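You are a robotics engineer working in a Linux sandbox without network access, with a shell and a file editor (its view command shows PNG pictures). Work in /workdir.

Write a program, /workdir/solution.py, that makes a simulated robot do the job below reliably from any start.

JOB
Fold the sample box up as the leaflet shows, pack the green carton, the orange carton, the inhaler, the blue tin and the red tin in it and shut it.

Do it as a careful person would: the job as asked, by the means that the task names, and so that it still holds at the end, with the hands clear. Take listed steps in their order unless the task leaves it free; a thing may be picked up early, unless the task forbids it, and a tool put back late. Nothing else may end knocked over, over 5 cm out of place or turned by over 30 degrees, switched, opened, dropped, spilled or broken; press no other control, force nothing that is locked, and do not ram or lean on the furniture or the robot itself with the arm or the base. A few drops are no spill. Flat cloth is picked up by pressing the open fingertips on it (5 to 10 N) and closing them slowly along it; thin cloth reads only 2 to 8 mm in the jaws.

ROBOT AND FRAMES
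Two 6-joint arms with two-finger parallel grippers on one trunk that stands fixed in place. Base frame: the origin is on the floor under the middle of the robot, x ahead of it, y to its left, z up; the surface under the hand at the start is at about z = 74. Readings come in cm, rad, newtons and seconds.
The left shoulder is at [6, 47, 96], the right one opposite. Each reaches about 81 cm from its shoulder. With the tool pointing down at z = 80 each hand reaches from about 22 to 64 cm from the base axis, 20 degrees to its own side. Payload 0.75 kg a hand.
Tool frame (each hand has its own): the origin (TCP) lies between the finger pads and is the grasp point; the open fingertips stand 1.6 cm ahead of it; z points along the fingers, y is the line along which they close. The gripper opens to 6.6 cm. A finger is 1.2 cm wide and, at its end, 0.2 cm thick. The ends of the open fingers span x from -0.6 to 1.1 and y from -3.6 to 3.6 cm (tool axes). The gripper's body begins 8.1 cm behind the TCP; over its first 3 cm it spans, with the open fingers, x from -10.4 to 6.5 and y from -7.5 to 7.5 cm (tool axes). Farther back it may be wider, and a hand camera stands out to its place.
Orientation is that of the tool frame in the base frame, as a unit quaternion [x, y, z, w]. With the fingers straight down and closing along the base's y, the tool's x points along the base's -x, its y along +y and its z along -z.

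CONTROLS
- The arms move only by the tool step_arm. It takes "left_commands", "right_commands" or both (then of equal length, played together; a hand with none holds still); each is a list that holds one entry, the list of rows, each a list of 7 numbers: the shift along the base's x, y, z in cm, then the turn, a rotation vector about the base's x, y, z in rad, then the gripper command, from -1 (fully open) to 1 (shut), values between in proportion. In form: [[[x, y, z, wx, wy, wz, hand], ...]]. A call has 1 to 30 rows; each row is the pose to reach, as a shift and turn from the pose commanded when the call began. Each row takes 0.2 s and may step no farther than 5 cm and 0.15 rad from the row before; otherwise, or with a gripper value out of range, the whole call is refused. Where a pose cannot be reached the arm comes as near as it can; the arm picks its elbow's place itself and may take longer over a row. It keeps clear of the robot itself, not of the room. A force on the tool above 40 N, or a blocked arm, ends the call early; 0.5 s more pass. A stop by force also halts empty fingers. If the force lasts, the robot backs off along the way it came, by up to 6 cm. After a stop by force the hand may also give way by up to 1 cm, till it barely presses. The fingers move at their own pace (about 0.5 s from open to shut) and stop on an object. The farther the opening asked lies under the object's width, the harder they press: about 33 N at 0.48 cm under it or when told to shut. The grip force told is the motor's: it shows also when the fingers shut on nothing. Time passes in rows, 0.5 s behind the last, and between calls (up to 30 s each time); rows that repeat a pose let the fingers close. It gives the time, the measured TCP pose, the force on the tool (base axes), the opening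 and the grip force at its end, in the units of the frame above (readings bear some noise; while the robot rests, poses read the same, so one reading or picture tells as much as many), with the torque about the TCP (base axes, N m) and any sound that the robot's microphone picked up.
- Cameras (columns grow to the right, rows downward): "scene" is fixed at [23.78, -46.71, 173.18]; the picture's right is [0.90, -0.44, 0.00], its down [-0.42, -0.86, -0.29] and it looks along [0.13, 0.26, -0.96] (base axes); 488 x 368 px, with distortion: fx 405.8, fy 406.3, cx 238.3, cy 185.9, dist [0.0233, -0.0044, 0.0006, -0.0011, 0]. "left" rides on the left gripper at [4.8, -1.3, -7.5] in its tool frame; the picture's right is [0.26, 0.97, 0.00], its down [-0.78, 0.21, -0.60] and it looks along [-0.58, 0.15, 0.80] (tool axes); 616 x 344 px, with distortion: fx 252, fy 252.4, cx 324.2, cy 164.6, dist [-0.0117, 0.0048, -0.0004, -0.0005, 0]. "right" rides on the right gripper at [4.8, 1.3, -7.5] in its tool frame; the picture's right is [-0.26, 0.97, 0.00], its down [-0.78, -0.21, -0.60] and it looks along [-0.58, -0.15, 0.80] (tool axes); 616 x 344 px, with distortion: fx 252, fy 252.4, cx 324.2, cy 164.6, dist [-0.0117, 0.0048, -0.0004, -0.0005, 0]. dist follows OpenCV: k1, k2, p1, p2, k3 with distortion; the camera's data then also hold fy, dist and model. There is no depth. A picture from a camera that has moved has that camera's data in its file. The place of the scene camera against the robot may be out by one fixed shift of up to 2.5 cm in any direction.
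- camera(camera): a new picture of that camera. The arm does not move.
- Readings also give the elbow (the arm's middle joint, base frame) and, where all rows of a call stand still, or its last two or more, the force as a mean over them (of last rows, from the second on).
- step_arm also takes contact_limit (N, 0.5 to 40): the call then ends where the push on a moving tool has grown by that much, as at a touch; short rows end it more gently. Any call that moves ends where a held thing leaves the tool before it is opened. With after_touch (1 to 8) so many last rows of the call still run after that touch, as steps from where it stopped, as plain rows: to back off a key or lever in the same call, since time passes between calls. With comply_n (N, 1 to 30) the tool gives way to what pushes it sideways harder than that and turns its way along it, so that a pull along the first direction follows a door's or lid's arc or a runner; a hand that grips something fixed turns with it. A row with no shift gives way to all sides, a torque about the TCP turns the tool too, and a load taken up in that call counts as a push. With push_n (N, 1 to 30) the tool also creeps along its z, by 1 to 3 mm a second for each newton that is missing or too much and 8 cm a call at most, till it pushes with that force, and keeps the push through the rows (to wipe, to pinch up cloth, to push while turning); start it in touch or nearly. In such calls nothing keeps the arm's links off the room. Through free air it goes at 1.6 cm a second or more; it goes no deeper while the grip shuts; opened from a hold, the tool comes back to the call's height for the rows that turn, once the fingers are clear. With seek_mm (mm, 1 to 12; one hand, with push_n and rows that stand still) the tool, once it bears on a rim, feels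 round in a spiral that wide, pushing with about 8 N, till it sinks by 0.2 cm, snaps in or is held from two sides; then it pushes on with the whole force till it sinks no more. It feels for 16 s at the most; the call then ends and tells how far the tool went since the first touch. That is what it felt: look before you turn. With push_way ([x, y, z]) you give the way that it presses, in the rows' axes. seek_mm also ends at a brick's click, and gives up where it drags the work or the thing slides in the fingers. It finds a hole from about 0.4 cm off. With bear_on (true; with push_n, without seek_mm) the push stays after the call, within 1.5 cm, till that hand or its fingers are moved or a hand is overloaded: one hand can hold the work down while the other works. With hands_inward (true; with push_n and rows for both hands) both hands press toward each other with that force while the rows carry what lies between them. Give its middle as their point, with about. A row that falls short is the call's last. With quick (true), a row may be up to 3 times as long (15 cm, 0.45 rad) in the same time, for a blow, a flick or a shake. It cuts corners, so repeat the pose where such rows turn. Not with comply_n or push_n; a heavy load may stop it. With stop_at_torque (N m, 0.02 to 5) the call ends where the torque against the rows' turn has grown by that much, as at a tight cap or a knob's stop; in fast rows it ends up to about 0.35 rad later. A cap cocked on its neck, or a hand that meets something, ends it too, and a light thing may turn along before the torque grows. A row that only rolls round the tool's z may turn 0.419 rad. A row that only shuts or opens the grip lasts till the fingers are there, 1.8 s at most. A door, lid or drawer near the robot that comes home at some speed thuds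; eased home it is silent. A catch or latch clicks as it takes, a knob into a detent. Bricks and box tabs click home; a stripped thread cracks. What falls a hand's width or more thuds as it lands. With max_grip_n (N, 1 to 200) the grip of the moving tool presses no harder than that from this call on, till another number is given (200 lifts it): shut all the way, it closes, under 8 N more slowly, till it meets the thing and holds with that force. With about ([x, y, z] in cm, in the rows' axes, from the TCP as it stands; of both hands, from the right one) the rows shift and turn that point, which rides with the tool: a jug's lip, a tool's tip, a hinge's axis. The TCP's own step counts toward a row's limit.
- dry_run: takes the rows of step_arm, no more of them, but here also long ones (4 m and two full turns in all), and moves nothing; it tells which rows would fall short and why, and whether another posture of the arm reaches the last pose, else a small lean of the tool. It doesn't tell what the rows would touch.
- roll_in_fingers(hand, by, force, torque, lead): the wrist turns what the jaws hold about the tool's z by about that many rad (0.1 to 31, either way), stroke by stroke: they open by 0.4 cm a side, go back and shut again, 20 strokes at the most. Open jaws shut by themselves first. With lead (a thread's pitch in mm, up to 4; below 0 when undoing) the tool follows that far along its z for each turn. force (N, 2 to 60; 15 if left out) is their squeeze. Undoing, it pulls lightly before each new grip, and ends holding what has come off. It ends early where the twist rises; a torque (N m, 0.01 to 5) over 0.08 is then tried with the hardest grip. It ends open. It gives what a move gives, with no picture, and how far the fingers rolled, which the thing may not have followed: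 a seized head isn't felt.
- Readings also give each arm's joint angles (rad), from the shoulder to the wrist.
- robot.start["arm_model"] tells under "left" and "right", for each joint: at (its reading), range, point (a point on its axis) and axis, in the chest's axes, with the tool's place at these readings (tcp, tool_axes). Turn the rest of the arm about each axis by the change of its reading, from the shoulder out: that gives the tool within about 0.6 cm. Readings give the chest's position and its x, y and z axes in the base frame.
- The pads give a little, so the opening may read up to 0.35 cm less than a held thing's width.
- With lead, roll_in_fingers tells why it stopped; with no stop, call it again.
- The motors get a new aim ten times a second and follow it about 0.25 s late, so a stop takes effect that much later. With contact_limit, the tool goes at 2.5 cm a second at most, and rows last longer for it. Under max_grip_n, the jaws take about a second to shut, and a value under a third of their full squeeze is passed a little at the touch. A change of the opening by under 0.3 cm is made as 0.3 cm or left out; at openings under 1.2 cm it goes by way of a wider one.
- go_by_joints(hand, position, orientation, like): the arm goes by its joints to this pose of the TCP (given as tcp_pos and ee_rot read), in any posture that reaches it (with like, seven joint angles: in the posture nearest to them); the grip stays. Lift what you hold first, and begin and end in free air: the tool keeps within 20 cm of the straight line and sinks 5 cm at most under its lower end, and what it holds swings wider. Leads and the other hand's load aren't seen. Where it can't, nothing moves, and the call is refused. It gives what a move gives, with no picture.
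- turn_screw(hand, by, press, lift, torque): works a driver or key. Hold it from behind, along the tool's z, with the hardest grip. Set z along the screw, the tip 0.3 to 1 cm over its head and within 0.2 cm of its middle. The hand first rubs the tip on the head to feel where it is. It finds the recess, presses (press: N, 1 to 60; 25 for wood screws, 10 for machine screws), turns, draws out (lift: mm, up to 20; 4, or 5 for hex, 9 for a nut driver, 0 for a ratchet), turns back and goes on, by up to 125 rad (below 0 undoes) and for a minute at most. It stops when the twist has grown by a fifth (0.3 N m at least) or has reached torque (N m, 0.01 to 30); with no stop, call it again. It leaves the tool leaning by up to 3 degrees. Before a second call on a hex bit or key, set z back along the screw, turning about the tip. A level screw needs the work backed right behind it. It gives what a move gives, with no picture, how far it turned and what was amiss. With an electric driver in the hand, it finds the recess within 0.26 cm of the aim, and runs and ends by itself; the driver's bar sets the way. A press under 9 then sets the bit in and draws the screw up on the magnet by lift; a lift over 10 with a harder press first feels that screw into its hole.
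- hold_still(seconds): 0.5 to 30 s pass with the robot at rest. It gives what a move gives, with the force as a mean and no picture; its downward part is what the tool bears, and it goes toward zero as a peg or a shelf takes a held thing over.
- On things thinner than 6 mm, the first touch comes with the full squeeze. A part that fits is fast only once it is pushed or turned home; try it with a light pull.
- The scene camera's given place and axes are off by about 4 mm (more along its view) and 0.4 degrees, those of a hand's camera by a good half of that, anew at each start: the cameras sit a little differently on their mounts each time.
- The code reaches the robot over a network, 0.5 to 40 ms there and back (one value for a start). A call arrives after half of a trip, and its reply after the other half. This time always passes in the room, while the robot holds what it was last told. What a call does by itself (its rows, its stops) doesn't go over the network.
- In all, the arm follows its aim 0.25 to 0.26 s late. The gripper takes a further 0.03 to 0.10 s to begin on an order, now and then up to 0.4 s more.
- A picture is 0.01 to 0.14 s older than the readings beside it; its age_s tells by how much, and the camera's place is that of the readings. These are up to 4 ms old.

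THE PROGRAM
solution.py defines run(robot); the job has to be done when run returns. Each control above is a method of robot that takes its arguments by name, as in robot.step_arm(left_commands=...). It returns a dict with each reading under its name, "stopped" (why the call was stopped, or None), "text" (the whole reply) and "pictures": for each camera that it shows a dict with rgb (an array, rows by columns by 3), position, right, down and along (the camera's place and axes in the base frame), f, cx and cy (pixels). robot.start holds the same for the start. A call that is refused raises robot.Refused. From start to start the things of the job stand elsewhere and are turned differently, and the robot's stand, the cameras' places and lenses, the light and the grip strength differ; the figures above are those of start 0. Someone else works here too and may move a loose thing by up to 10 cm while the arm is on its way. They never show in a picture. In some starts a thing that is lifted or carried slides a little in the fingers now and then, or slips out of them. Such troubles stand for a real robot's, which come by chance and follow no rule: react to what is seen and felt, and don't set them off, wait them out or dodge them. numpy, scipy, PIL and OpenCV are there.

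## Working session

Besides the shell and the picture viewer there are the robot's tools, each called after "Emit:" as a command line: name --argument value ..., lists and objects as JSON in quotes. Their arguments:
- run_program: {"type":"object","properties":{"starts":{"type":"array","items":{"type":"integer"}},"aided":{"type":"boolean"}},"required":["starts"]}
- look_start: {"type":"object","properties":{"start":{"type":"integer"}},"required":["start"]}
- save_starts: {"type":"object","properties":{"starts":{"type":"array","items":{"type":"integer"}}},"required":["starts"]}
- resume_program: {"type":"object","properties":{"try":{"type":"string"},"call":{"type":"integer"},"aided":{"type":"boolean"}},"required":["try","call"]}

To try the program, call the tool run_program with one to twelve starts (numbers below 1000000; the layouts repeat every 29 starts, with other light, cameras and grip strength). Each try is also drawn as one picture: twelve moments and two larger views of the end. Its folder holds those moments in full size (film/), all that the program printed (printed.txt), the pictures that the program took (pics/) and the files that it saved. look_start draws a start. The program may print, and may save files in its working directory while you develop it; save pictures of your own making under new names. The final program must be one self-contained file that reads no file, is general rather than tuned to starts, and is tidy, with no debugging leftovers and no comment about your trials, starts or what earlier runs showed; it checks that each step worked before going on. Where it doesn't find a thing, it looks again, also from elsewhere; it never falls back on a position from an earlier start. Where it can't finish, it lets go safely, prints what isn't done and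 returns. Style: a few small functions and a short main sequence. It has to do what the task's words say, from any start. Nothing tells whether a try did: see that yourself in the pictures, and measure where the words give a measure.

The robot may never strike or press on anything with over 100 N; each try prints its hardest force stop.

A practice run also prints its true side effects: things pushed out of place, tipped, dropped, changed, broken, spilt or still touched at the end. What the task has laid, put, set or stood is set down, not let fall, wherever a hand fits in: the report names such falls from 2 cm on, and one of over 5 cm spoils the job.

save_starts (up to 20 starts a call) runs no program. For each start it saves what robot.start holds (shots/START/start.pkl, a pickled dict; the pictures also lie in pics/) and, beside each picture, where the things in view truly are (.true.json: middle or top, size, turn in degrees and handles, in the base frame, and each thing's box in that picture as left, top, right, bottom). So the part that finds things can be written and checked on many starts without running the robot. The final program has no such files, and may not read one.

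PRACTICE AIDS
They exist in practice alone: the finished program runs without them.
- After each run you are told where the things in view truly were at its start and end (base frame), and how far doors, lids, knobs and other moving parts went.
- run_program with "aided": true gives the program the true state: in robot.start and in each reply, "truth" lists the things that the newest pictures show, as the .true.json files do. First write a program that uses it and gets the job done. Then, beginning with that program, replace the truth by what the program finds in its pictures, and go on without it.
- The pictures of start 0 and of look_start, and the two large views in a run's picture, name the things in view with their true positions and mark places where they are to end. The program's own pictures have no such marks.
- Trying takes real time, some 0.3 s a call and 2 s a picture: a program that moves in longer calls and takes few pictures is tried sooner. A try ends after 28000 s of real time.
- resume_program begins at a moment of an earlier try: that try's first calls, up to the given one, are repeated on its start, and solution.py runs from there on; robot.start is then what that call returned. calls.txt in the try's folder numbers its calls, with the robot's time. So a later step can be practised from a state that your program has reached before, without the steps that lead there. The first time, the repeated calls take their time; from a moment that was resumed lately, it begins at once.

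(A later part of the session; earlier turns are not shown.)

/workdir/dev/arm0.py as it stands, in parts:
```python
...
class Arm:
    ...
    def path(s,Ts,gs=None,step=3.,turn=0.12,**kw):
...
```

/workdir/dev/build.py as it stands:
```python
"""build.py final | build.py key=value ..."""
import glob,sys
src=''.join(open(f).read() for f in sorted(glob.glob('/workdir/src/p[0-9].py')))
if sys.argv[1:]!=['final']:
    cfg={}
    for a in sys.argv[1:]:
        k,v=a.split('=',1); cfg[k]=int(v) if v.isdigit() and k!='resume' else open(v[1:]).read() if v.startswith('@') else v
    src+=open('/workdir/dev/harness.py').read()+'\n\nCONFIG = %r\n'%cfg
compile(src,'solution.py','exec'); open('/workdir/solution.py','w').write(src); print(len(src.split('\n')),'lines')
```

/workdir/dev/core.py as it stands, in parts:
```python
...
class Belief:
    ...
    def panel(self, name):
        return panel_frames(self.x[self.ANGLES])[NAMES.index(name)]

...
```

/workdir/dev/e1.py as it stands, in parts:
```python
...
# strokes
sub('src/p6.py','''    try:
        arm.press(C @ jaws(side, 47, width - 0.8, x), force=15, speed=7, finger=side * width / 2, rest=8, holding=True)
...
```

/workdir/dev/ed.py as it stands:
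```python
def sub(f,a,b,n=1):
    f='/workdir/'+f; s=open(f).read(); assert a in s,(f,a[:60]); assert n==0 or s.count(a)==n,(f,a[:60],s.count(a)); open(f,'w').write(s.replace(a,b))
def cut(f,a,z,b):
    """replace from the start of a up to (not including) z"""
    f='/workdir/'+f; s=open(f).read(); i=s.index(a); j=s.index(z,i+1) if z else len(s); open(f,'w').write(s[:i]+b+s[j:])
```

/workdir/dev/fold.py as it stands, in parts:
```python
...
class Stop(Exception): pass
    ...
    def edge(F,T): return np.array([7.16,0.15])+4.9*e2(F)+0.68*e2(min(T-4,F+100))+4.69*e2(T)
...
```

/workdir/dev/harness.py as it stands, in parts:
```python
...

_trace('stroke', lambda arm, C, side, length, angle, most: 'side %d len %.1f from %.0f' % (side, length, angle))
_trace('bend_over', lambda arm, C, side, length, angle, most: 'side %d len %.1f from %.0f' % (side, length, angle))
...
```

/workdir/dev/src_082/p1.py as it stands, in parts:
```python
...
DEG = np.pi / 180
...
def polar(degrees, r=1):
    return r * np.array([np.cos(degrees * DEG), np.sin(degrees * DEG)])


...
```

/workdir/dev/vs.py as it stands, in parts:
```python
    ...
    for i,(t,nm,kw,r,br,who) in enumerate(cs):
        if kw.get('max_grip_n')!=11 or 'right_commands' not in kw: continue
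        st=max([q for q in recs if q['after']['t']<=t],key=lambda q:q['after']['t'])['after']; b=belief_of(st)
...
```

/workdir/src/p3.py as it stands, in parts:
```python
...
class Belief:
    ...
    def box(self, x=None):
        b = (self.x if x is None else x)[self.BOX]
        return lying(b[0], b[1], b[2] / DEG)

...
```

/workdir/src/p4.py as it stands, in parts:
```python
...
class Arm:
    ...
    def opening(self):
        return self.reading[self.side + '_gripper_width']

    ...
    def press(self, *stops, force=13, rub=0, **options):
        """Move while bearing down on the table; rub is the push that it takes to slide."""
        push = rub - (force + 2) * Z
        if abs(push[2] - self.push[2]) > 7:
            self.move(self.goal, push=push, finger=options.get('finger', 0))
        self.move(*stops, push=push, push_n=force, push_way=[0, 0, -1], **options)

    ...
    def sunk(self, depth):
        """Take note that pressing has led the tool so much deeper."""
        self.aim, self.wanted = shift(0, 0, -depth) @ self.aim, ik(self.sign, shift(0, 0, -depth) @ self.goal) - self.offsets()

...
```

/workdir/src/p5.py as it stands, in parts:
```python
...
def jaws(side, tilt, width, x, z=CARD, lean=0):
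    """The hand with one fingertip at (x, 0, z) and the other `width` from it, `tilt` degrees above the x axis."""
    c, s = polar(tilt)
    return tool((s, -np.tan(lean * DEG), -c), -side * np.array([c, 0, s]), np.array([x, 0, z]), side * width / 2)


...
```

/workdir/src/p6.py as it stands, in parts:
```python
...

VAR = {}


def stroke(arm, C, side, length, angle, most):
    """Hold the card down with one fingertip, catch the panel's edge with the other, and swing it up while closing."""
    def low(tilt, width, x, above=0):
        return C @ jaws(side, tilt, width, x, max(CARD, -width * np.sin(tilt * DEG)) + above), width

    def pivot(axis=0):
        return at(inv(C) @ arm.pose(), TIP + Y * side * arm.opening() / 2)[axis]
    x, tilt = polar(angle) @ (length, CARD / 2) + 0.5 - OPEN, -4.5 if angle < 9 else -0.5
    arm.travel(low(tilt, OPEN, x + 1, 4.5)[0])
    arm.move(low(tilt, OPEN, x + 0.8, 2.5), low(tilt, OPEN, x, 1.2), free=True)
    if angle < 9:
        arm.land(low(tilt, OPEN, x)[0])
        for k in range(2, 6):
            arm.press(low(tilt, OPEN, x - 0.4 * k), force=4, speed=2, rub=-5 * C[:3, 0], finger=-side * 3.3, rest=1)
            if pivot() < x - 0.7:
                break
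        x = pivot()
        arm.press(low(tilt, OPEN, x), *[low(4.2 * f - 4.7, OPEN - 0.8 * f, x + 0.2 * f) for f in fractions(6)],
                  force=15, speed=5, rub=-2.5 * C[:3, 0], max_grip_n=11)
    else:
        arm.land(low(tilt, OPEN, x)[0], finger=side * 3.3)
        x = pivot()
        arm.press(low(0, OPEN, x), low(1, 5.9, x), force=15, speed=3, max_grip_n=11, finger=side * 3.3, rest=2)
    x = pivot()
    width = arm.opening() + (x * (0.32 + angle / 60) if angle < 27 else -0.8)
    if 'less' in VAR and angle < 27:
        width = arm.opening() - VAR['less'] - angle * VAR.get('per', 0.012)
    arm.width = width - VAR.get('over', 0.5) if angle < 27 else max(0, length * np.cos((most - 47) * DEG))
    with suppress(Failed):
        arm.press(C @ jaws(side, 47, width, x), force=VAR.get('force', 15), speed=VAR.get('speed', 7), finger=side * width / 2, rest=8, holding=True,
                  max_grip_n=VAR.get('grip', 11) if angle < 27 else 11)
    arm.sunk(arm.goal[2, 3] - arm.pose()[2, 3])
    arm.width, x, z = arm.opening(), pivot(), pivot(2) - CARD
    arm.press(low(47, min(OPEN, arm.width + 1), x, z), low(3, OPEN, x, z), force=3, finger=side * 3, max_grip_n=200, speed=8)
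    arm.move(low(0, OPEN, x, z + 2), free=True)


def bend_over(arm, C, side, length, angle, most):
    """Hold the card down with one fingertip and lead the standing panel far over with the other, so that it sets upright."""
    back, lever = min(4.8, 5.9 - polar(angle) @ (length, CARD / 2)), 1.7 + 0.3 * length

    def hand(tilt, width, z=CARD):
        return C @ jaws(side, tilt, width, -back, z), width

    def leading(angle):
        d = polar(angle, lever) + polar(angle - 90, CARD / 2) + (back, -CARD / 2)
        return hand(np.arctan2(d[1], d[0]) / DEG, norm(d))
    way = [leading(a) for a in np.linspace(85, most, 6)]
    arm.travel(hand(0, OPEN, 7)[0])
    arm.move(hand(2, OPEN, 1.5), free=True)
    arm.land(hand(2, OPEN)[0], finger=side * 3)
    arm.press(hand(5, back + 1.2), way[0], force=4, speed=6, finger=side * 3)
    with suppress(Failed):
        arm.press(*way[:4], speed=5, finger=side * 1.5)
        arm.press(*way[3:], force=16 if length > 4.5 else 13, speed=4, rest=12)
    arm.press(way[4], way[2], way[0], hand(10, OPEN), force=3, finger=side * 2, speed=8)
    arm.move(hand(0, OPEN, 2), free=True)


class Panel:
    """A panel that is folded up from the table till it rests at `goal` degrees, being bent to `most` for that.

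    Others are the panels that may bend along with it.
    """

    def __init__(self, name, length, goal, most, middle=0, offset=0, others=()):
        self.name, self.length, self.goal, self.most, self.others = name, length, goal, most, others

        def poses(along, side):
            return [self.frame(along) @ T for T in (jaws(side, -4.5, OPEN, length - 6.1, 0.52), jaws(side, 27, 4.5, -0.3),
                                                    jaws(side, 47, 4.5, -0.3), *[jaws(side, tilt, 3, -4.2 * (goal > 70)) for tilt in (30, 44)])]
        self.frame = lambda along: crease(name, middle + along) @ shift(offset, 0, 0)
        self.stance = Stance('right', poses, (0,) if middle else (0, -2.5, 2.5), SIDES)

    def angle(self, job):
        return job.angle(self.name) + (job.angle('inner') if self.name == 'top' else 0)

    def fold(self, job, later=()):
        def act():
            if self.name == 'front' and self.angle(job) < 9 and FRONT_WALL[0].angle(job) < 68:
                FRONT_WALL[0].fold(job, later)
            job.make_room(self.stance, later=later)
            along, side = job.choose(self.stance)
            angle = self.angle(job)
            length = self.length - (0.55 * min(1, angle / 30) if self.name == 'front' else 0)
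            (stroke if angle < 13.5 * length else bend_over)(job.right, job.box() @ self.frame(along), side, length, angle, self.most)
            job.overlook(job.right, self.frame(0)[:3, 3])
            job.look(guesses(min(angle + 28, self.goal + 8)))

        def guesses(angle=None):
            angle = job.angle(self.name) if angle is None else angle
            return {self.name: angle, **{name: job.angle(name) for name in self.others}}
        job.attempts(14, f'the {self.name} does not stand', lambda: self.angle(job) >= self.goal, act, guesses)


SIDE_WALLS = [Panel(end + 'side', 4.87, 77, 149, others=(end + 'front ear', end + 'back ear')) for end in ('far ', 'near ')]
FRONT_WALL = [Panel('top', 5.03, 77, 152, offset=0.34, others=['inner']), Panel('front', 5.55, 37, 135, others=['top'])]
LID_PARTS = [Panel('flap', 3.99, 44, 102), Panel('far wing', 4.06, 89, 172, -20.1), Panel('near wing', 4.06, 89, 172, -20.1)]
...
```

```bash
cd /workdir; python - <<'E'
import sys; sys.path.insert(0,'dev')
from ed import *
cut('src/p6.py',"VAR = {}","def stroke(","")
cut('src/p6.py',"    x = pivot()\n    width = arm.opening()","    arm.sunk(","""    x, behind = pivot(), arm.opening() + 0.1 - length * np.cos(angle * DEG)
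    width = arm.opening() - (behind * (0.32 + angle / 70) if angle < 27 else 0.8)
    arm.width = width - 0.45 if angle < 27 else max(0, length * np.cos((panel.most - 47) * DEG))
    with suppress(Failed):
        arm.press(C @ jaws(side, 47, width, x), force=15, speed=3, finger=side * width / 2, rest=8, holding=True,
                  max_grip_n=panel.grip if angle < 27 else 11)
""")
sub('src/p6.py',"def stroke(arm, C, side, length, angle, most):","def stroke(arm, C, side, panel, angle):")
sub('src/p6.py',"    x, tilt = polar(angle) @","    length = panel.span(angle)\n    x, tilt = polar(angle) @")
sub('src/p6.py',"def bend_over(arm, C, side, length, angle, most):","def bend_over(arm, C, side, panel, angle):")
sub('src/p6.py',"    back, lever = min(4.8","    length = panel.span(angle)\n    back, lever = min(4.8")
sub('src/p6.py',"np.linspace(85, most, 6)","np.linspace(85, panel.most, 6)")
sub('src/p6.py',"""    Others are the panels that may bend along with it.
""","""    Others are the panels that may bend along with it; grip is how hard it may be squeezed by its edge.
""")
sub('src/p6.py',"""offset=0, others=()):
        self.name, self.length, self.goal, self.most, self.others = name, length, goal, most, others
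""","""offset=0, others=(), grip=11):
        self.name, self.length, self.goal, self.most, self.others, self.grip = name, length, goal, most, others, grip
""")
sub('src/p6.py',"""    def fold(self, job, later=()):""","""    def span(self, angle):
        return self.length - (0.55 * min(1, angle / 30) if self.name == 'front' else 0)

    def fold(self, job, later=()):""")
sub('src/p6.py',"""            angle = self.angle(job)
            length = self.length - (0.55 * min(1, angle / 30) if self.name == 'front' else 0)
            (stroke if angle < 13.5 * length else bend_over)(job.right, job.box() @ self.frame(along), side, length, angle, self.most)
""","""            angle = self.angle(job)
            (stroke if angle < 13.5 * self.span(angle) else bend_over)(job.right, job.box() @ self.frame(along), side, self, angle)
""")
sub('src/p6.py',"others=['inner'])","others=['inner'], grip=7)")
sub('dev/harness.py',"lambda arm, C, side, length, angle, most: 'side %d len %.1f from %.0f' % (side, length, angle)","lambda arm, C, side, panel, angle: 'side %d len %.1f from %.0f' % (side, panel.length, angle)",2)
sub('dev/vs.py',"if kw.get('max_grip_n')!=11 or 'right_commands' not in kw: continue","if kw.get('max_grip_n')!=11 or 'right_commands' not in kw or cs[i+1][2].get('max_grip_n') not in (7,11): continue")
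E
python dev/build.py; cat dev/mock2.py | head -70; for n in 0 3 14; do timeout 500 python dev/mock2.py $n x | tail -4 | cut -c1-300; done
```

```text
1884 lines
"""Run the survey's moves against a kinematic stand-in (pictures are the start's), to catch errors."""
import sys,os,pickle,runpy,copy; sys.path.insert(0,'/workdir/dev')
from lib import *
class Mock:
    class Refused(Exception): pass
    def __init__(s,n):
        s.start=pickle.load(open(f'/workdir/shots/{n}/start.pkl','rb')); s.r={k:v for k,v in s.start.items() if k!='pictures'}; s.n=0; s.aim={}
        for side in SIGN:
            q=np.delete(s.r[side+'_joint angles'],2); s.aim[side]=fk(SIGN[side],q-SAG*loads(SIGN[side],q,np.zeros(3),0)[0])
    def step_arm(s,**kw):
        s.n+=1
        for side in SIGN:
            rows=kw.get(side+'_commands')
            if not rows: continue
            rows=np.array(rows[0]); assert len(rows)<=30; A=s.aim[side]; prev=np.zeros(7); bad=None
            for w in rows:
                if norm(w[:3]-prev[:3])>5 or norm(rotvec(rot(w[3:6])@rot(prev[3:6]).T))>0.15: raise s.Refused('far')
                prev=w; T=pose(rot(w[3:6])@A[:3,:3],A[:3,3]+w[:3]); q=ik(SIGN[side],T)
                if q[2]<0.3 or (q<LIMITS[0]).any() or (q>LIMITS[1]).any() or q[4]<0.15: bad=q
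            if bad is not None: print('call',s.n,side,'LIMIT',bad.round(2),sys._getframe(3).f_code.co_name,sys._getframe(4).f_code.co_name)
            s.aim[side]=T; q=q+SAG*loads(SIGN[side],q,np.zeros(3),0)[0]
            s.r[side+'_joint angles']=list(np.insert(q,2,0)); s.r[side+'_gripper_width']=round(max(getattr(s,'w',0.2),(1-w[6])*3.3),2)
            s.r['t']+=0.5+0.2*len(rows)
        s.r['stopped']=None; s.r['text']=''
        return copy.deepcopy(s.r)
    def camera(s,camera): return dict(s.r,pictures={camera:s.start['pictures'][camera]},text='')
n=int(sys.argv[1]); os.makedirs('/tmp/mock',exist_ok=True); m=Mock(n); os.chdir('/tmp/mock'); os.system('rm -f looks.pkl')
G=runpy.run_path('/workdir/solution.py'); G=G['run'].__globals__
if len(sys.argv)>2:
    B,L,L2,D=pickle.load(open('/workdir/dev/lay.pkl','rb'))[n]
    IT={'green carton':(0,10.8),'orange carton':(0,4.2),'inhaler':(0.44,-2.62),'blue tin':(-3.7,-9.4),'red tin':(3.7,-9.4)}
    def sv(job):
        job.belief.place(B,1); job.room.leaflet=L; job.room.board=shift(0,0,0.9)@D
        for s in SAMPLES: job.seen[s.name]=shift(0,0,0.9)@D@shift(*IT[s.name],0)
        job.view=lambda name:None
    def lc(job,s): m.w=s.width; return job.seen[s.name]
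    G['_locate']=lc; G['state']=lambda job:None
    def lk(job,guesses={}):
        for k,v in guesses.items(): job.belief.expect(k,v,1)
    G['_look']=lk; G['STEPS']=(('s',sv),)+G['STEPS'][1:]
G['run'](m); os.system('cat log.txt'); print(m.n,'calls')
look 945.0 (31.0 -12.0 0.0) front=90 top=82 inner=97 back=88 lid=92 flap=88 FS=90 FFE=90 FBE=86 FW=97 NS=90 NFE=90 NBE=86 NW=97 | 0.00
DONE 945
cpu 6 mem 121
608 calls
call 342 right LIMIT [ 0.52  0.53  1.99 -1.38  0.15  0.02] press bend_over
call 351 right LIMIT [ 0.53  0.53  2.07 -1.72  0.15  0.38] press bend_over
call 352 right LIMIT [ 0.53  0.53  2.04 -1.19  0.15 -0.16] press bend_over
600 calls
look 975.8 (32.0 -9.0 5.0) front=90 top=82 inner=97 back=88 lid=92 flap=88 FS=90 FFE=90 FBE=86 FW=97 NS=90 NFE=90 NBE=86 NW=97 | 0.00
DONE 976
cpu 8 mem 121
622 calls
```

Emit:
run_program --starts '[0,3,5,11,14,15,16,17,18,19,21,25]' --aided true

```text
start 0: the program ran to its end; ended at 1225 s after 807 calls; force stops 1, the hardest at 44 N; side effects: none; picture: runs/086_start0/film.png
truly, at the start (base frame, cm): sample box middle [42.4, -26.6, 74.1], turned -174.0 degrees; green carton middle [42.2, 1.0, 75.8], turned -164.0 degrees; sample box inside top [42.4, -26.8, 74.3], turned -174.0 degrees; orange carton middle [40.4, 7.4, 75.8], turned -164.0 degrees; inhaler middle [38.0, 13.8, 75.8], turned -164.0 degrees; blue tin middle [40.1, 21.5, 75.8], turned -164.0 degrees; red tin middle [33.0, 19.4, 75.8], turned -164.0 degrees; sample board middle [39.2, 11.4, 74.4], turned -164.0 degrees; sample box front wall middle [41.4, -17.1, 74.1], turned to -0.0 degrees (shut 90.0, open 0.0); sample box right front ear middle [29.8, -18.2, 74.1], turned to -0.0 degrees (shut 90.0, open 0.0); sample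 box wall top middle [41.1, -14.3, 74.1], turned to -0.0 degrees (shut 90.0, open 0.0); sample box inner wall middle [40.8, -11.6, 74.1], turned to 0.0 degrees (shut 90.0, open 0.0); sample box right side middle [30.8, -27.9, 74.1], turned to 0.0 degrees (shut 90.0, open 0.0); sample box left front ear middle [52.9, -15.7, 74.1], turned to -0.0 degrees (shut 90.0, open 0.0); sample box back wall middle [43.4, -36.2, 74.1], turned to -0.0 degrees (shut 90.0, open 0.0); sample box right back ear middle [31.9, -37.4, 74.1], turned to 0.0 degrees (shut 90.0, open 0.0)
truly, at the end (base frame, cm): sample box middle [30.1, -11.4, 74.1], turned 178.0 degrees; sample box right lid wing middle [21.6, -11.5, 77.2], turned to 93.9 degrees (shut 90.0, open 0.0); sample box lid middle [30.1, -12.1, 79.0], turned to 92.9 degrees (shut 90.0, open 0.0); sample box right side middle [21.0, -11.1, 76.6], turned to 89.3 degrees (shut 90.0, open 0.0); sample box wall top middle [30.4, -4.6, 79.1], turned to 84.5 degrees (shut 90.0, open 0.0); sample box right back ear middle [23.5, -18.0, 76.6], turned to 89.4 degrees (shut 90.0, open 0.0); sample box lid flap middle [30.3, -5.4, 76.9], turned to 86.7 degrees (shut 90.0, open 0.0); sample box inner wall middle [30.4, -4.9, 76.7], turned to 94.7 degrees (shut 90.0, open 0.0); sample box back wall middle [29.9, -18.7, 76.6], turned to 87.4 degrees (shut 90.0, open 0.0); sample box front wall middle [30.4, -4.2, 76.6], turned to 89.4 degrees (shut 90.0, open 0.0); sample box left side middle [39.3, -11.7, 76.6], turned to 89.3 degrees (shut 90.0, open 0.0); sample board middle [39.3, 11.5, 74.4], turned -164.0 degrees
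truly, parts that move: sample box front wall turns from 90 (shut) to 0 (open) degrees: -0 at the start, -3.6 to 92.4 on the way, 89.4 at the end; sample box right front ear turns from 90 (shut) to 0 (open) degrees: -0 at the start, -7.5 to 127.3 on the way, 89.6 at the end; sample box wall top turns from 90 (shut) to 0 (open) degrees: -0 at the start, -0 to 142.2 on the way, 84.5 at the end; sample box inner wall turns from 90 (shut) to 0 (open) degrees: 0 at the start, -0.7 to 107.2 on the way, 94.7 at the end; sample box right side turns from 90 (shut) to 0 (open) degrees: 0 at the start, 0 to 140.5 on the way, 89.3 at the end; sample box left front ear turns from 90 (shut) to 0 (open) degrees: -0 at the start, -13.6 to 120.3 on the way, 89.6 at the end; sample box back wall turns from 90 (shut) to 0 (open) degrees: -0 at the start, -1.9 to 90.5 on the way, 87.4 at the end; sample box right back ear turns from 90 (shut) to 0 (open) degrees: 0 at the start, -7.7 to 159.1 on the way, 89.4 at the end

start 3: the program ran to its end; ended at 1265 s after 855 calls; force stops 1, the hardest at 45 N; side effects: none; picture: runs/086_start3/film.png
truly, at the start (base frame, cm): sample box middle [34.4, -15.5, 74.1], turned -159.0 degrees; green carton middle [39.2, 18.5, 75.8], turned 87.0 degrees; sample box inside top [34.5, -15.7, 74.3], turned -159.0 degrees; orange carton middle [45.8, 18.2, 75.8], turned 87.0 degrees; inhaler middle [52.7, 18.3, 75.8], turned 87.0 degrees; blue tin middle [59.2, 13.8, 75.8], turned 87.0 degrees; red tin middle [59.6, 21.2, 75.8], turned 87.0 degrees; sample box front wall middle [31.0, -6.5, 74.1], turned to -0.0 degrees (shut 90.0, open 0.0); sample box wall top middle [30.0, -3.9, 74.1], turned to -0.0 degrees (shut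 90.0, open 0.0); sample box inner wall middle [29.1, -1.4, 74.1], turned to 0.0 degrees (shut 90.0, open 0.0); sample box right side middle [23.5, -19.6, 74.1], turned to 0.0 degrees (shut 90.0, open 0.0); sample box left side middle [45.3, -11.4, 74.1], turned to 0.0 degrees (shut 90.0, open 0.0); sample box right front ear middle [20.1, -10.5, 74.1], turned to -0.0 degrees (shut 90.0, open 0.0); sample box left front ear middle [41.8, -2.3, 74.1], turned to -0.0 degrees (shut 90.0, open 0.0); sample box back wall middle [37.8, -24.6, 74.1], turned to -0.0 degrees (shut 90.0, open 0.0); sample box right back ear middle [26.9, -28.6, 74.1], turned to 0.0 degrees (shut 90.0, open 0.0)
truly, at the end (base frame, cm): sample box middle [30.3, -10.6, 74.1], turned 180.0 degrees; sample box inside top [30.3, -10.7, 74.3], turned 180.0 degrees; sample box right lid wing middle [21.7, -11.0, 77.1], turned to 95.8 degrees (shut 90.0, open 0.0); sample box lid middle [30.2, -11.3, 78.9], turned to 93.4 degrees (shut 90.0, open 0.0); sample box right side middle [21.1, -10.5, 76.6], turned to 89.4 degrees (shut 90.0, open 0.0); sample box wall top middle [30.3, -3.7, 79.1], turned to 84.8 degrees (shut 90.0, open 0.0); sample box right back ear middle [23.8, -17.4, 76.6], turned to 89.6 degrees (shut 90.0, open 0.0); sample box lid flap middle [30.3, -4.5, 76.8], turned to 85.9 degrees (shut 90.0, open 0.0); sample box inner wall middle [30.3, -4.1, 76.7], turned to 94.6 degrees (shut 90.0, open 0.0); sample box back wall middle [30.2, -17.8, 76.6], turned to 87.5 degrees (shut 90.0, open 0.0); sample box front wall middle [30.3, -3.4, 76.6], turned to 89.4 degrees (shut 90.0, open 0.0); sample box left side middle [39.4, -10.6, 76.6], turned to 89.4 degrees (shut 90.0, open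 0.0); sample board middle [50.1, 18.0, 74.4], turned 87.0 degrees
truly, parts that move: sample box front wall turns from 90 (shut) to 0 (open) degrees: -0 at the start, -0.2 to 91.5 on the way, 89.4 at the end; sample box wall top turns from 90 (shut) to 0 (open) degrees: -0 at the start, -0 to 143.3 on the way, 84.8 at the end; sample box inner wall turns from 90 (shut) to 0 (open) degrees: 0 at the start, -1.2 to 108.7 on the way, 94.6 at the end; sample box right side turns from 90 (shut) to 0 (open) degrees: 0 at the start, 0 to 141.6 on the way, 89.4 at the end; sample box left side turns from 90 (shut) to 0 (open) degrees: 0 at the start, 0 to 147 on the way, 89.4 at the end; sample box right front ear turns from 90 (shut) to 0 (open) degrees: -0 at the start, -16.9 to 130.7 on the way, 89.6 at the end; sample box left front ear turns from 90 (shut) to 0 (open) degrees: -0 at the start, -28.5 to 117.6 on the way, 89.6 at the end; sample box back wall turns from 90 (shut) to 0 (open) degrees: -0 at the start, -1.5 to 90.5 on the way, 87.5 at the end

start 5: the program ran to its end; ended at 1235 s after 835 calls; force stops 1, the hardest at 40 N; side effects: none; picture: runs/086_start5/film.png
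truly, at the start (base frame, cm): sample box middle [37.1, -15.0, 74.1], turned -174.0 degrees; green carton middle [53.1, 24.6, 75.8], turned -61.0 degrees; sample box inside top [37.1, -15.2, 74.3], turned -174.0 degrees; orange carton middle [47.3, 21.4, 75.8], turned -61.0 degrees; inhaler middle [41.5, 17.7, 75.8], turned -61.0 degrees; blue tin middle [33.6, 18.1, 75.8], turned -61.0 degrees; red tin middle [37.1, 11.6, 75.8], turned -61.0 degrees; sample box front wall middle [36.0, -5.5, 74.1], turned to -0.0 degrees (shut 90.0, open 0.0); sample box wall top middle [35.7, -2.7, 74.1], turned to -0.0 degrees (shut 90.0, open 0.0); sample box inner wall middle [35.4, 0.0, 74.1], turned to 0.0 degrees (shut 90.0, open 0.0); sample box right front ear middle [24.5, -6.6, 74.1], turned to -0.0 degrees (shut 90.0, open 0.0); sample box right side middle [25.5, -16.3, 74.1], turned to 0.0 degrees (shut 90.0, open 0.0); sample box left front ear middle [47.5, -4.1, 74.1], turned to -0.0 degrees (shut 90.0, open 0.0); sample box left side middle [48.6, -13.8, 74.1], turned to 0.0 degrees (shut 90.0, open 0.0); sample box back wall middle [38.2, -24.6, 74.1], turned to -0.0 degrees (shut 90.0, open 0.0); sample box right back ear middle [26.6, -25.8, 74.1], turned to 0.0 degrees (shut 90.0, open 0.0)
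truly, at the end (base frame, cm): sample box middle [30.7, -11.1, 74.1], turned 178.0 degrees; sample box right lid wing middle [22.1, -11.2, 77.3], turned to 94.4 degrees (shut 90.0, open 0.0); sample box lid middle [30.7, -11.8, 79.1], turned to 92.2 degrees (shut 90.0, open 0.0); sample box right side middle [21.5, -10.8, 76.6], turned to 89.4 degrees (shut 90.0, open 0.0); sample box wall top middle [30.9, -4.2, 79.1], turned to 85.6 degrees (shut 90.0, open 0.0); sample box lid flap middle [30.9, -5.1, 77.1], turned to 87.4 degrees (shut 90.0, open 0.0); sample box inner wall middle [30.9, -4.6, 76.7], turned to 93.6 degrees (shut 90.0, open 0.0); sample box back wall middle [30.4, -18.4, 76.6], turned to 87.4 degrees (shut 90.0, open 0.0); sample box front wall middle [30.9, -3.9, 76.6], turned to 89.4 degrees (shut 90.0, open 0.0); sample box left side middle [39.9, -11.4, 76.6], turned to 89.4 degrees (shut 90.0, open 0.0); sample board middle [43.6, 19.4, 74.4], turned -61.0 degrees
truly, parts that move: sample box front wall turns from 90 (shut) to 0 (open) degrees: -0 at the start, -0.6 to 93.6 on the way, 89.4 at the end; sample box wall top turns from 90 (shut) to 0 (open) degrees: -0 at the start, -0.1 to 144.5 on the way, 85.6 at the end; sample box inner wall turns from 90 (shut) to 0 (open) degrees: 0 at the start, -1.2 to 108 on the way, 93.6 at the end; sample box right front ear turns from 90 (shut) to 0 (open) degrees: -0 at the start, -3.6 to 129.7 on the way, 89.6 at the end; sample box right side turns from 90 (shut) to 0 (open) degrees: 0 at the start, 0 to 136.3 on the way, 89.4 at the end; sample box left front ear turns from 90 (shut) to 0 (open) degrees: -0 at the start, -23.4 to 118.8 on the way, 89.6 at the end; sample box left side turns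 from 90 (shut) to 0 (open) degrees: 0 at the start, 0 to 144.9 on the way, 89.4 at the end; sample box back wall turns from 90 (shut) to 0 (open) degrees: -0 at the start, -2.2 to 90.5 on the way, 87.4 at the end

start 11: the program ran to its end; ended at 1223 s after 827 calls; force stops 1, the hardest at 40 N; side effects: none; picture: runs/086_start11/film.png
truly, at the start (base frame, cm): sample box middle [34.5, -22.2, 74.1], turned 173.0 degrees; green carton middle [36.8, 26.6, 75.8], turned 10.0 degrees; sample box inside top [34.5, -22.4, 74.3], turned 173.0 degrees; orange carton middle [37.9, 20.1, 75.8], turned 10.0 degrees; inhaler middle [39.5, 13.5, 75.8], turned 10.0 degrees; blue tin middle [36.6, 6.1, 75.8], turned 10.0 degrees; red tin middle [43.9, 7.3, 75.8], turned 10.0 degrees; sample box front wall middle [35.7, -12.7, 74.1], turned to -0.0 degrees (shut 90.0, open 0.0); sample box wall top middle [36.0, -9.9, 74.1], turned to -0.0 degrees (shut 90.0, open 0.0); sample board middle [38.6, 16.0, 74.4], turned 10.0 degrees; sample box inner wall middle [36.3, -7.2, 74.1], turned to 0.0 degrees (shut 90.0, open 0.0); sample box left front ear middle [47.2, -14.0, 74.1], turned to -0.0 degrees (shut 90.0, open 0.0); sample box left side middle [46.0, -23.6, 74.1], turned to 0.0 degrees (shut 90.0, open 0.0); sample box right front ear middle [24.2, -11.1, 74.1], turned to -0.0 degrees (shut 90.0, open 0.0); sample box right side middle [23.0, -20.8, 74.1], turned to 0.0 degrees (shut 90.0, open 0.0); sample box back wall middle [33.3, -31.8, 74.1], turned to -0.0 degrees (shut 90.0, open 0.0)
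truly, at the end (base frame, cm): sample box middle [30.7, -10.0, 74.1], turned -180.0 degrees; sample box right lid wing middle [22.0, -10.5, 77.2], turned to 91.3 degrees (shut 90.0, open 0.0); sample box lid middle [30.7, -10.7, 79.0], turned to 92.9 degrees (shut 90.0, open 0.0); sample box right side middle [21.5, -10.0, 76.6], turned to 89.3 degrees (shut 90.0, open 0.0); sample box wall top middle [30.6, -3.2, 79.1], turned to 85.3 degrees (shut 90.0, open 0.0); sample box lid flap middle [30.6, -3.9, 77.0], turned to 85.5 degrees (shut 90.0, open 0.0); sample box back wall middle [30.7, -17.3, 76.6], turned to 87.4 degrees (shut 90.0, open 0.0); sample box inner wall middle [30.6, -3.5, 76.7], turned to 95.1 degrees (shut 90.0, open 0.0); sample box front wall middle [30.6, -2.8, 76.6], turned to 89.5 degrees (shut 90.0, open 0.0); sample box left side middle [39.8, -10.0, 76.6], turned to 89.3 degrees (shut 90.0, open 0.0); sample board middle [38.7, 15.9, 74.4], turned 10.0 degrees
truly, parts that move: sample box front wall turns from 90 (shut) to 0 (open) degrees: -0 at the start, -6.1 to 95.2 on the way, 89.5 at the end; sample box wall top turns from 90 (shut) to 0 (open) degrees: -0 at the start, -0.1 to 140.3 on the way, 85.3 at the end; sample box inner wall turns from 90 (shut) to 0 (open) degrees: 0 at the start, -1.2 to 108 on the way, 95.1 at the end; sample box left front ear turns from 90 (shut) to 0 (open) degrees: -0 at the start, -3.5 to 118.9 on the way, 89.6 at the end; sample box left side turns from 90 (shut) to 0 (open) degrees: 0 at the start, 0 to 136.2 on the way, 89.3 at the end; sample box right front ear turns from 90 (shut) to 0 (open) degrees: -0 at the start, -4.2 to 126.4 on the way, 89.6 at the end; sample box right side turns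 from 90 (shut) to 0 (open) degrees: 0 at the start, 0 to 136.6 on the way, 89.3 at the end; sample box back wall turns from 90 (shut) to 0 (open) degrees: -0 at the start, -1.6 to 90.5 on the way, 87.4 at the end

start 14: the program ran to its end; ended at 1434 s after 963 calls; force stops 2, the hardest at 49 N; side effects: none; picture: runs/086_start14/film.png
truly, at the start (base frame, cm): sample box middle [27.2, -24.1, 74.1], turned 171.0 degrees; green carton middle [54.6, 20.3, 75.8], turned -65.0 degrees; sample box inside top [27.2, -24.2, 74.3], turned 171.0 degrees; orange carton middle [48.6, 17.6, 75.8], turned -65.0 degrees; inhaler middle [42.6, 14.4, 75.8], turned -65.0 degrees; blue tin middle [34.7, 15.3, 75.8], turned -65.0 degrees; red tin middle [37.8, 8.6, 75.8], turned -65.0 degrees; sample box inner wall middle [29.7, -9.1, 74.1], turned to 0.0 degrees (shut 90.0, open 0.0); sample box wall top middle [29.2, -11.8, 74.1], turned to -0.0 degrees (shut 90.0, open 0.0); sample box front wall middle [28.8, -14.6, 74.1], turned to -0.0 degrees (shut 90.0, open 0.0); sample box left front ear middle [40.3, -16.3, 74.1], turned to -0.0 degrees (shut 90.0, open 0.0); sample board middle [44.8, 15.8, 74.4], turned -65.0 degrees; sample box left side middle [38.7, -25.9, 74.1], turned to 0.0 degrees (shut 90.0, open 0.0); sample box leaflet middle [58.8, -31.2, 87.3], turned -81.0 degrees; sample box back wall middle [25.7, -33.6, 74.1], turned to -0.0 degrees (shut 90.0, open 0.0); sample box left back ear middle [37.2, -35.4, 74.1], turned to 0.0 degrees (shut 90.0, open 0.0)
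truly, at the end (base frame, cm): sample box right lid wing middle [24.3, -7.7, 77.0], turned to 93.2 degrees (shut 90.0, open 0.0); sample box right side middle [23.7, -7.3, 76.6], turned to 90.5 degrees (shut 90.0, open 0.0); sample box lid middle [32.9, -6.7, 78.8], turned to 94.4 degrees (shut 90.0, open 0.0); sample box wall top middle [31.8, 0.8, 79.1], turned to 80.4 degrees (shut 90.0, open 0.0); sample box inner wall middle [31.8, 0.4, 76.8], turned to 98.6 degrees (shut 90.0, open 0.0); sample box lid flap middle [31.9, 0.0, 76.6], turned to 85.3 degrees (shut 90.0, open 0.0); sample box back wall middle [33.8, -13.2, 76.6], turned to 87.5 degrees (shut 90.0, open 0.0); sample box front wall middle [31.7, 1.1, 76.6], turned to 89.5 degrees (shut 90.0, open 0.0); sample box left side middle [41.8, -4.6, 76.6], turned to 89.7 degrees (shut 90.0, open 0.0); sample board middle [44.4, 20.2, 74.4], turned -79.0 degrees
truly, parts that move: sample box inner wall turns from 90 (shut) to 0 (open) degrees: 0 at the start, -1.9 to 129.4 on the way, 98.6 at the end; sample box wall top turns from 90 (shut) to 0 (open) degrees: -0 at the start, -0 to 146.3 on the way, 80.4 at the end; sample box front wall turns from 90 (shut) to 0 (open) degrees: -0 at the start, -4.1 to 90.5 on the way, 89.5 at the end; sample box left front ear turns from 90 (shut) to 0 (open) degrees: -0 at the start, -20.7 to 120.3 on the way, 89.6 at the end; sample box left side turns from 90 (shut) to 0 (open) degrees: 0 at the start, 0 to 143.7 on the way, 89.7 at the end; sample box back wall turns from 90 (shut) to 0 (open) degrees: -0 at the start, -2 to 90.5 on the way, 87.5 at the end; sample box left back ear turns from 90 (shut) to 0 (open) degrees: 0 at the start, -20.7 to 141.4 on the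 way, 89.4 at the end; sample box left lid wing turns from 90 (shut) to 0 (open) degrees: 0 at the start, 0 to 169.3 on the way, 89.9 at the end

start 15: the program ran to its end; ended at 1178 s after 811 calls; force stops 1, the hardest at 40 N; side effects: none; picture: runs/086_start15/film.png
truly, at the start (base frame, cm): sample box middle [29.1, -16.8, 74.1], turned -149.0 degrees; green carton middle [35.2, 14.5, 75.8], turned 93.0 degrees; sample box inside top [29.2, -16.9, 74.3], turned -149.0 degrees; orange carton middle [41.8, 14.9, 75.8], turned 93.0 degrees; inhaler middle [48.5, 15.8, 75.8], turned 93.0 degrees; blue tin middle [55.6, 12.0, 75.8], turned 93.0 degrees; red tin middle [55.1, 19.4, 75.8], turned 93.0 degrees; sample box left side middle [39.1, -10.7, 74.1], turned to 0.0 degrees (shut 90.0, open 0.0); sample box left back ear middle [44.0, -18.9, 74.1], turned to 0.0 degrees (shut 90.0, open 0.0); sample box left front ear middle [34.0, -2.4, 74.1], turned to -0.0 degrees (shut 90.0, open 0.0); sample box back wall middle [34.2, -25.0, 74.1], turned to -0.0 degrees (shut 90.0, open 0.0); sample box front wall middle [24.1, -8.6, 74.1], turned to -0.0 degrees (shut 90.0, open 0.0); sample box left lid wing middle [48.1, -27.5, 74.1], turned to 0.0 degrees (shut 90.0, open 0.0); sample box wall top middle [22.7, -6.2, 74.1], turned to -0.0 degrees (shut 90.0, open 0.0); sample box inner wall middle [21.2, -3.9, 74.1], turned to 0.0 degrees (shut 90.0, open 0.0); sample box lid middle [38.9, -32.8, 74.1], turned to 0.0 degrees (shut 90.0, open 0.0)
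truly, at the end (base frame, cm): sample box middle [30.0, -10.6, 74.1], turned -180.0 degrees; green carton middle [34.4, -8.3, 75.2], turned 81.0 degrees; sample box inside top [30.0, -10.8, 74.3], turned -180.0 degrees; orange carton middle [29.9, -8.0, 75.2], turned 95.0 degrees; inhaler middle [25.1, -9.4, 75.2], turned 90.0 degrees; blue tin middle [31.0, -12.6, 75.2], turned 102.0 degrees; red tin middle [27.6, -15.3, 75.2], turned 89.0 degrees; sample box lid flap middle [30.1, -27.3, 90.6], turned to 48.9 degrees (shut 90.0, open 0.0); sample box lid middle [30.1, -24.9, 82.9], turned to 25.1 degrees (shut 90.0, open 0.0); sample box left lid wing middle [38.8, -23.3, 84.1], turned to 89.7 degrees (shut 90.0, open 0.0); sample board middle [46.0, 15.1, 74.4], turned 93.0 degrees; sample box right lid wing middle [21.3, -23.4, 84.1], turned to 89.7 degrees (shut 90.0, open 0.0); sample box wall top middle [29.9, -3.7, 79.1], turned to 82.9 degrees (shut 90.0, open 0.0); sample box front wall middle [29.9, -3.4, 76.6], turned to 89.4 degrees (shut 90.0, open 0.0); sample box left front ear middle [36.2, -3.7, 76.7], turned to 89.6 degrees (shut 90.0, open 0.0); sample box inner wall middle [29.9, -4.1, 76.7], turned to 96.2 degrees (shut 90.0, open 0.0)
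truly, parts that move: sample box left side turns from 90 (shut) to 0 (open) degrees: 0 at the start, 0 to 144.3 on the way, 89 at the end; sample box left back ear turns from 90 (shut) to 0 (open) degrees: 0 at the start, -22 to 153.1 on the way, 84.6 at the end; sample box left front ear turns from 90 (shut) to 0 (open) degrees: -0 at the start, -22 to 115.2 on the way, 89.6 at the end; sample box back wall turns from 90 (shut) to 0 (open) degrees: -0 at the start, -5 to 86.7 on the way, 36.5 at the end; sample box front wall turns from 90 (shut) to 0 (open) degrees: -0 at the start, -7 to 94.2 on the way, 89.4 at the end; sample box left lid wing turns from 90 (shut) to 0 (open) degrees: 0 at the start, 0 to 171.5 on the way, 89.7 at the end; sample box wall top turns from 90 (shut) to 0 (open) degrees: -0 at the start, -0.1 to 143.7 on the way, 82.9 at the end; sample box inner wall turns from 90 (shut) to 0 (open) degrees: 0 at the start, -1.1 to 107.8 on the way, 96.2 at the end

start 16: the program ran to its end; ended at 1101 s after 753 calls; force stops 1, the hardest at 40 N; side effects: none; picture: runs/086_start16/film.png
truly, at the start (base frame, cm): sample box middle [34.5, -11.6, 74.1], turned 169.0 degrees; green carton middle [47.4, 19.1, 75.8], turned -86.0 degrees; sample box inside top [34.5, -11.8, 74.3], turned 169.0 degrees; orange carton middle [40.8, 18.6, 75.8], turned -86.0 degrees; inhaler middle [34.0, 17.7, 75.8], turned -86.0 degrees; blue tin middle [27.0, 21.4, 75.8], turned -86.0 degrees; red tin middle [27.5, 14.1, 75.8], turned -86.0 degrees; sample box front wall middle [36.4, -2.2, 74.1], turned to -0.0 degrees (shut 90.0, open 0.0); sample box wall top middle [37.0, 0.5, 74.1], turned to -0.0 degrees (shut 90.0,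 open 0.0); sample box inner wall middle [37.5, 3.2, 74.1], turned to -0.0 degrees (shut 90.0, open 0.0); sample board middle [36.6, 18.4, 74.4], turned -86.0 degrees; sample box right front ear middle [25.1, 0.2, 74.1], turned to -0.0 degrees (shut 90.0, open 0.0); sample box left front ear middle [47.8, -4.4, 74.1], turned to -0.0 degrees (shut 90.0, open 0.0); sample box right side middle [23.1, -9.3, 74.1], turned to 0.0 degrees (shut 90.0, open 0.0); sample box left side middle [45.9, -13.9, 74.1], turned to 0.0 degrees (shut 90.0, open 0.0); sample box back wall middle [32.6, -21.1, 74.1], turned to -0.0 degrees (shut 90.0, open 0.0)
truly, at the end (base frame, cm): sample box middle [31.2, -10.9, 74.1], turned -179.0 degrees; green carton middle [35.7, -9.3, 75.2], turned -88.0 degrees; sample box inside top [31.2, -11.1, 74.3], turned -179.0 degrees; orange carton middle [31.2, -9.5, 75.2], turned -89.0 degrees; inhaler middle [26.5, -9.7, 75.2], turned 93.0 degrees; blue tin middle [33.9, -14.9, 75.2], turned -41.0 degrees; red tin middle [28.8, -15.0, 75.2], turned -71.0 degrees; sample box lid flap middle [31.4, -26.2, 91.3], turned to 45.9 degrees (shut 90.0, open 0.0); sample box lid middle [31.4, -24.5, 83.3], turned to 29.6 degrees (shut 90.0, open 0.0); sample board middle [36.6, 18.3, 74.4], turned -86.0 degrees; sample box left lid wing middle [40.1, -22.8, 84.3], turned to 89.9 degrees (shut 90.0, open 0.0); sample box right lid wing middle [22.7, -23.0, 84.3], turned to 91.9 degrees (shut 90.0, open 0.0); sample box back wall middle [31.3, -20.0, 75.7], turned to 38.1 degrees (shut 90.0, open 0.0); sample box left back ear middle [37.8, -17.9, 76.7], turned to 84.4 degrees (shut 90.0, open 0.0); sample box right back ear middle [24.9, -18.0, 76.6],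 turned to 87.0 degrees (shut 90.0, open 0.0); sample box wall top middle [31.2, -4.1, 79.1], turned to 82.4 degrees (shut 90.0, open 0.0)
truly, parts that move: sample box front wall turns from 90 (shut) to 0 (open) degrees: -0 at the start, -4.8 to 94.5 on the way, 89.5 at the end; sample box wall top turns from 90 (shut) to 0 (open) degrees: -0 at the start, -0 to 146.1 on the way, 82.4 at the end; sample box inner wall turns from 90 (shut) to 0 (open) degrees: -0 at the start, -0.9 to 108.4 on the way, 96.6 at the end; sample box right front ear turns from 90 (shut) to 0 (open) degrees: -0 at the start, -27.3 to 129.3 on the way, 89.6 at the end; sample box left front ear turns from 90 (shut) to 0 (open) degrees: -0 at the start, -17.5 to 121.4 on the way, 89.6 at the end; sample box right side turns from 90 (shut) to 0 (open) degrees: 0 at the start, 0 to 146.8 on the way, 89 at the end; sample box left side turns from 90 (shut) to 0 (open) degrees: 0 at the start, 0 to 144.6 on the way, 88.8 at the end; sample box back wall turns from 90 (shut) to 0 (open) degrees: -0 at the start, -5.8 to 87.4 on the way, 38.1 at the end

start 17: the program ran to its end; ended at 1338 s after 922 calls; force stops 1, the hardest at 43 N; side effects: none; picture: runs/086_start17/film.png
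truly, at the start (base frame, cm): sample box middle [29.6, -17.9, 74.1], turned 172.0 degrees; green carton middle [44.0, 31.5, 75.8], turned 22.0 degrees; sample box inside top [29.6, -18.1, 74.3], turned 172.0 degrees; orange carton middle [46.4, 25.3, 75.8], turned 22.0 degrees; inhaler middle [49.3, 19.2, 75.8], turned 22.0 degrees; blue tin middle [48.0, 11.3, 75.8], turned 22.0 degrees; red tin middle [54.9, 14.1, 75.8], turned 22.0 degrees; sample box front wall middle [30.9, -8.4, 74.1], turned to -0.0 degrees (shut 90.0, open 0.0); sample box wall top middle [31.3, -5.6, 74.1], turned to -0.0 degrees (shut 90.0, open 0.0); sample box inner wall middle [31.7, -2.9, 74.1], turned to -0.0 degrees (shut 90.0, open 0.0); sample box left front ear middle [42.4, -9.8, 74.1], turned to -0.0 degrees (shut 90.0, open 0.0); sample box left side middle [41.1, -19.5, 74.1], turned to 0.0 degrees (shut 90.0, open 0.0); sample box right front ear middle [19.4, -6.7, 74.1], turned to -0.0 degrees (shut 90.0, open 0.0); sample box right side middle [18.1, -16.4, 74.1], turned to 0.0 degrees (shut 90.0, open 0.0); sample board middle [48.0, 21.4, 74.4], turned 22.0 degrees; sample box back wall middle [28.3, -27.5, 74.1], turned to -0.0 degrees (shut 90.0, open 0.0)
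truly, at the end (base frame, cm): sample box right lid wing middle [21.5, -11.7, 77.0], turned to 95.4 degrees (shut 90.0, open 0.0); sample box right side middle [20.9, -11.4, 76.6], turned to 89.4 degrees (shut 90.0, open 0.0); sample box lid middle [30.0, -12.1, 78.8], turned to 91.8 degrees (shut 90.0, open 0.0); sample box wall top middle [30.2, -4.8, 79.1], turned to 83.6 degrees (shut 90.0, open 0.0); sample box right back ear middle [23.4, -18.3, 76.6], turned to 89.8 degrees (shut 90.0, open 0.0); sample box inner wall middle [30.2, -5.2, 76.7], turned to 95.5 degrees (shut 90.0, open 0.0); sample box lid flap middle [30.2, -5.5, 76.6], turned to 88.4 degrees (shut 90.0, open 0.0); sample box front wall middle [30.2, -4.5, 76.6], turned to 89.5 degrees (shut 90.0, open 0.0); sample box back wall middle [29.8, -18.8, 76.6], turned to 90.2 degrees (shut 90.0, open 0.0); sample box left side middle [39.2, -11.9, 76.6], turned to 89.4 degrees (shut 90.0, open 0.0); sample board middle [48.0, 21.4, 74.4], turned 22.0 degrees
truly, parts that move: sample box front wall turns from 90 (shut) to 0 (open) degrees: -0 at the start, -4.1 to 107.1 on the way, 89.5 at the end; sample box wall top turns from 90 (shut) to 0 (open) degrees: -0 at the start, -0 to 144.6 on the way, 83.6 at the end; sample box inner wall turns from 90 (shut) to 0 (open) degrees: -0 at the start, -1.4 to 108.2 on the way, 95.5 at the end; sample box left front ear turns from 90 (shut) to 0 (open) degrees: -0 at the start, -22.9 to 149 on the way, 89.6 at the end; sample box left side turns from 90 (shut) to 0 (open) degrees: 0 at the start, 0 to 144.5 on the way, 89.4 at the end; sample box right front ear turns from 90 (shut) to 0 (open) degrees: -0 at the start, -10.9 to 148.9 on the way, 89.6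 at the end; sample box right side turns from 90 (shut) to 0 (open) degrees: 0 at the start, 0 to 138.7 on the way, 89.4 at the end; sample box back wall turns from 90 (shut) to 0 (open) degrees: -0 at the start, -3.4 to 90.5 on the way, 90.2 at the end

start 18: the program ran to its end; ended at 1252 s after 837 calls; force stops 2, the hardest at 40 N; side effects: none; picture: runs/086_start18/film.png
truly, at the start (base frame, cm): sample box middle [38.0, -9.3, 74.1], turned 150.0 degrees; green carton middle [44.4, 20.4, 75.8], turned -134.0 degrees; sample box inside top [37.9, -9.4, 74.3], turned 150.0 degrees; orange carton middle [39.7, 25.0, 75.8], turned -134.0 degrees; inhaler middle [34.5, 29.4, 75.8], turned -134.0 degrees; blue tin middle [32.5, 37.1, 75.8], turned -134.0 degrees; red tin middle [27.3, 31.8, 75.8], turned -134.0 degrees; sample board middle [36.7, 27.9, 74.4], turned -134.0 degrees; sample box right side middle [27.9, -3.5, 74.1], turned to 0.0 degrees (shut 90.0, open 0.0); sample box right front ear middle [32.7, 4.9, 74.1], turned to -0.0 degrees (shut 90.0, open 0.0); sample box front wall middle [42.8, -0.9, 74.1], turned to -0.0 degrees (shut 90.0, open 0.0); sample box wall top middle [44.1, 1.5, 74.1], turned to -0.0 degrees (shut 90.0, open 0.0); sample box inner wall middle [45.5, 3.9, 74.1], turned to 0.0 degrees (shut 90.0, open 0.0); sample box right back ear middle [23.2, -11.9, 74.1], turned to 0.0 degrees (shut 90.0, open 0.0); sample box back wall middle [33.3, -17.6, 74.1], turned to -0.0 degrees (shut 90.0, open 0.0); sample box left side middle [48.1, -15.0, 74.1], turned to 0.0 degrees (shut 90.0, open 0.0)
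truly, at the end (base frame, cm): sample box middle [30.9, -11.0, 74.1], turned 180.0 degrees; green carton middle [35.4, -9.1, 75.2], turned -94.0 degrees; sample box inside top [30.9, -11.2, 74.3], turned 180.0 degrees; orange carton middle [30.9, -9.8, 75.2], turned 91.0 degrees; inhaler middle [26.1, -9.7, 75.2], turned 90.0 degrees; blue tin middle [33.3, -15.3, 75.2], turned 82.0 degrees; red tin middle [28.2, -15.4, 75.2], turned -9.0 degrees; sample box lid flap middle [30.9, -26.9, 91.1], turned to 52.2 degrees (shut 90.0, open 0.0); sample board middle [36.7, 27.9, 74.4], turned -134.0 degrees; sample box lid middle [30.9, -24.8, 83.3], turned to 23.1 degrees (shut 90.0, open 0.0); sample box left lid wing middle [39.6, -23.3, 84.4], turned to 89.2 degrees (shut 90.0, open 0.0); sample box right lid wing middle [22.4, -23.3, 84.4], turned to 95.5 degrees (shut 90.0, open 0.0); sample box wall top middle [30.9, -4.2, 79.1], turned to 81.9 degrees (shut 90.0, open 0.0); sample box front wall middle [30.9, -3.8, 76.6], turned to 89.5 degrees (shut 90.0, open 0.0); sample box back wall middle [30.9, -20.1, 75.8], turned to 40.9 degrees (shut 90.0, open 0.0); sample box inner wall middle [30.9, -4.6, 76.7], turned to 97.1 degrees (shut 90.0, open 0.0)
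truly, parts that move: sample box right side turns from 90 (shut) to 0 (open) degrees: 0 at the start, 0 to 138.8 on the way, 88.8 at the end; sample box right front ear turns from 90 (shut) to 0 (open) degrees: -0 at the start, -10 to 147.7 on the way, 89.6 at the end; sample box front wall turns from 90 (shut) to 0 (open) degrees: -0 at the start, -4.4 to 104 on the way, 89.5 at the end; sample box wall top turns from 90 (shut) to 0 (open) degrees: -0 at the start, -0.1 to 145.9 on the way, 81.9 at the end; sample box inner wall turns from 90 (shut) to 0 (open) degrees: 0 at the start, -1.3 to 108.1 on the way, 97.1 at the end; sample box right back ear turns from 90 (shut) to 0 (open) degrees: 0 at the start, -10 to 158.5 on the way, 88 at the end; sample box back wall turns from 90 (shut) to 0 (open) degrees: -0 at the start, -1.7 to 87.7 on the way, 40.9 at the end; sample box left side turns from 90 (shut) to 0 (open) degrees: 0 at the start, 0 to 135.7 on the way, 88.8 at the end

start 19: the program ran to its end; ended at 1261 s after 851 calls; force stops 0; side effects: none; picture: runs/086_start19/film.png
truly, at the start (base frame, cm): sample box middle [38.9, -23.6, 74.1], turned -160.0 degrees; green carton middle [49.4, 21.5, 75.8], turned -3.0 degrees; sample box inside top [39.0, -23.7, 74.3], turned -160.0 degrees; orange carton middle [49.0, 14.9, 75.8], turned -3.0 degrees; inhaler middle [49.1, 8.1, 75.8], turned -3.0 degrees; blue tin middle [44.6, 1.5, 75.8], turned -3.0 degrees; red tin middle [52.0, 1.1, 75.8], turned -3.0 degrees; sample box front wall middle [35.6, -14.5, 74.1], turned to -0.0 degrees (shut 90.0, open 0.0); sample box wall top middle [34.6, -11.9, 74.1], turned to -0.0 degrees (shut 90.0, open 0.0); sample box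 inner wall middle [33.7, -9.4, 74.1], turned to 0.0 degrees (shut 90.0, open 0.0); sample box right front ear middle [24.6, -18.4, 74.1], turned to -0.0 degrees (shut 90.0, open 0.0); sample box right side middle [28.0, -27.6, 74.1], turned to 0.0 degrees (shut 90.0, open 0.0); sample box left front ear middle [46.4, -10.4, 74.1], turned to -0.0 degrees (shut 90.0, open 0.0); sample board middle [48.8, 10.7, 74.4], turned -3.0 degrees; sample box left side middle [49.8, -19.6, 74.1], turned to 0.0 degrees (shut 90.0, open 0.0); sample box back wall middle [42.2, -32.6, 74.1], turned to -0.0 degrees (shut 90.0, open 0.0)
truly, at the end (base frame, cm): sample box inside top [31.2, -10.9, 74.3], turned -180.0 degrees; sample box right lid wing middle [22.5, -11.2, 77.1], turned to 88.6 degrees (shut 90.0, open 0.0); sample box lid middle [31.2, -11.4, 79.0], turned to 93.3 degrees (shut 90.0, open 0.0); sample box right side middle [22.0, -10.8, 76.6], turned to 89.4 degrees (shut 90.0, open 0.0); sample box wall top middle [31.2, -3.9, 79.1], turned to 83.6 degrees (shut 90.0, open 0.0); sample box lid flap middle [31.2, -4.7, 76.9], turned to 86.2 degrees (shut 90.0, open 0.0); sample box inner wall middle [31.2, -4.3, 76.7], turned to 95.6 degrees (shut 90.0, open 0.0); sample box back wall middle [31.2, -18.0, 76.6], turned to 87.5 degrees (shut 90.0, open 0.0); sample box front wall middle [31.2, -3.5, 76.6], turned to 89.4 degrees (shut 90.0, open 0.0); sample box left side middle [40.4, -10.7, 76.6], turned to 89.4 degrees (shut 90.0, open 0.0); sample board middle [48.8, 10.7, 74.4], turned -3.0 degrees
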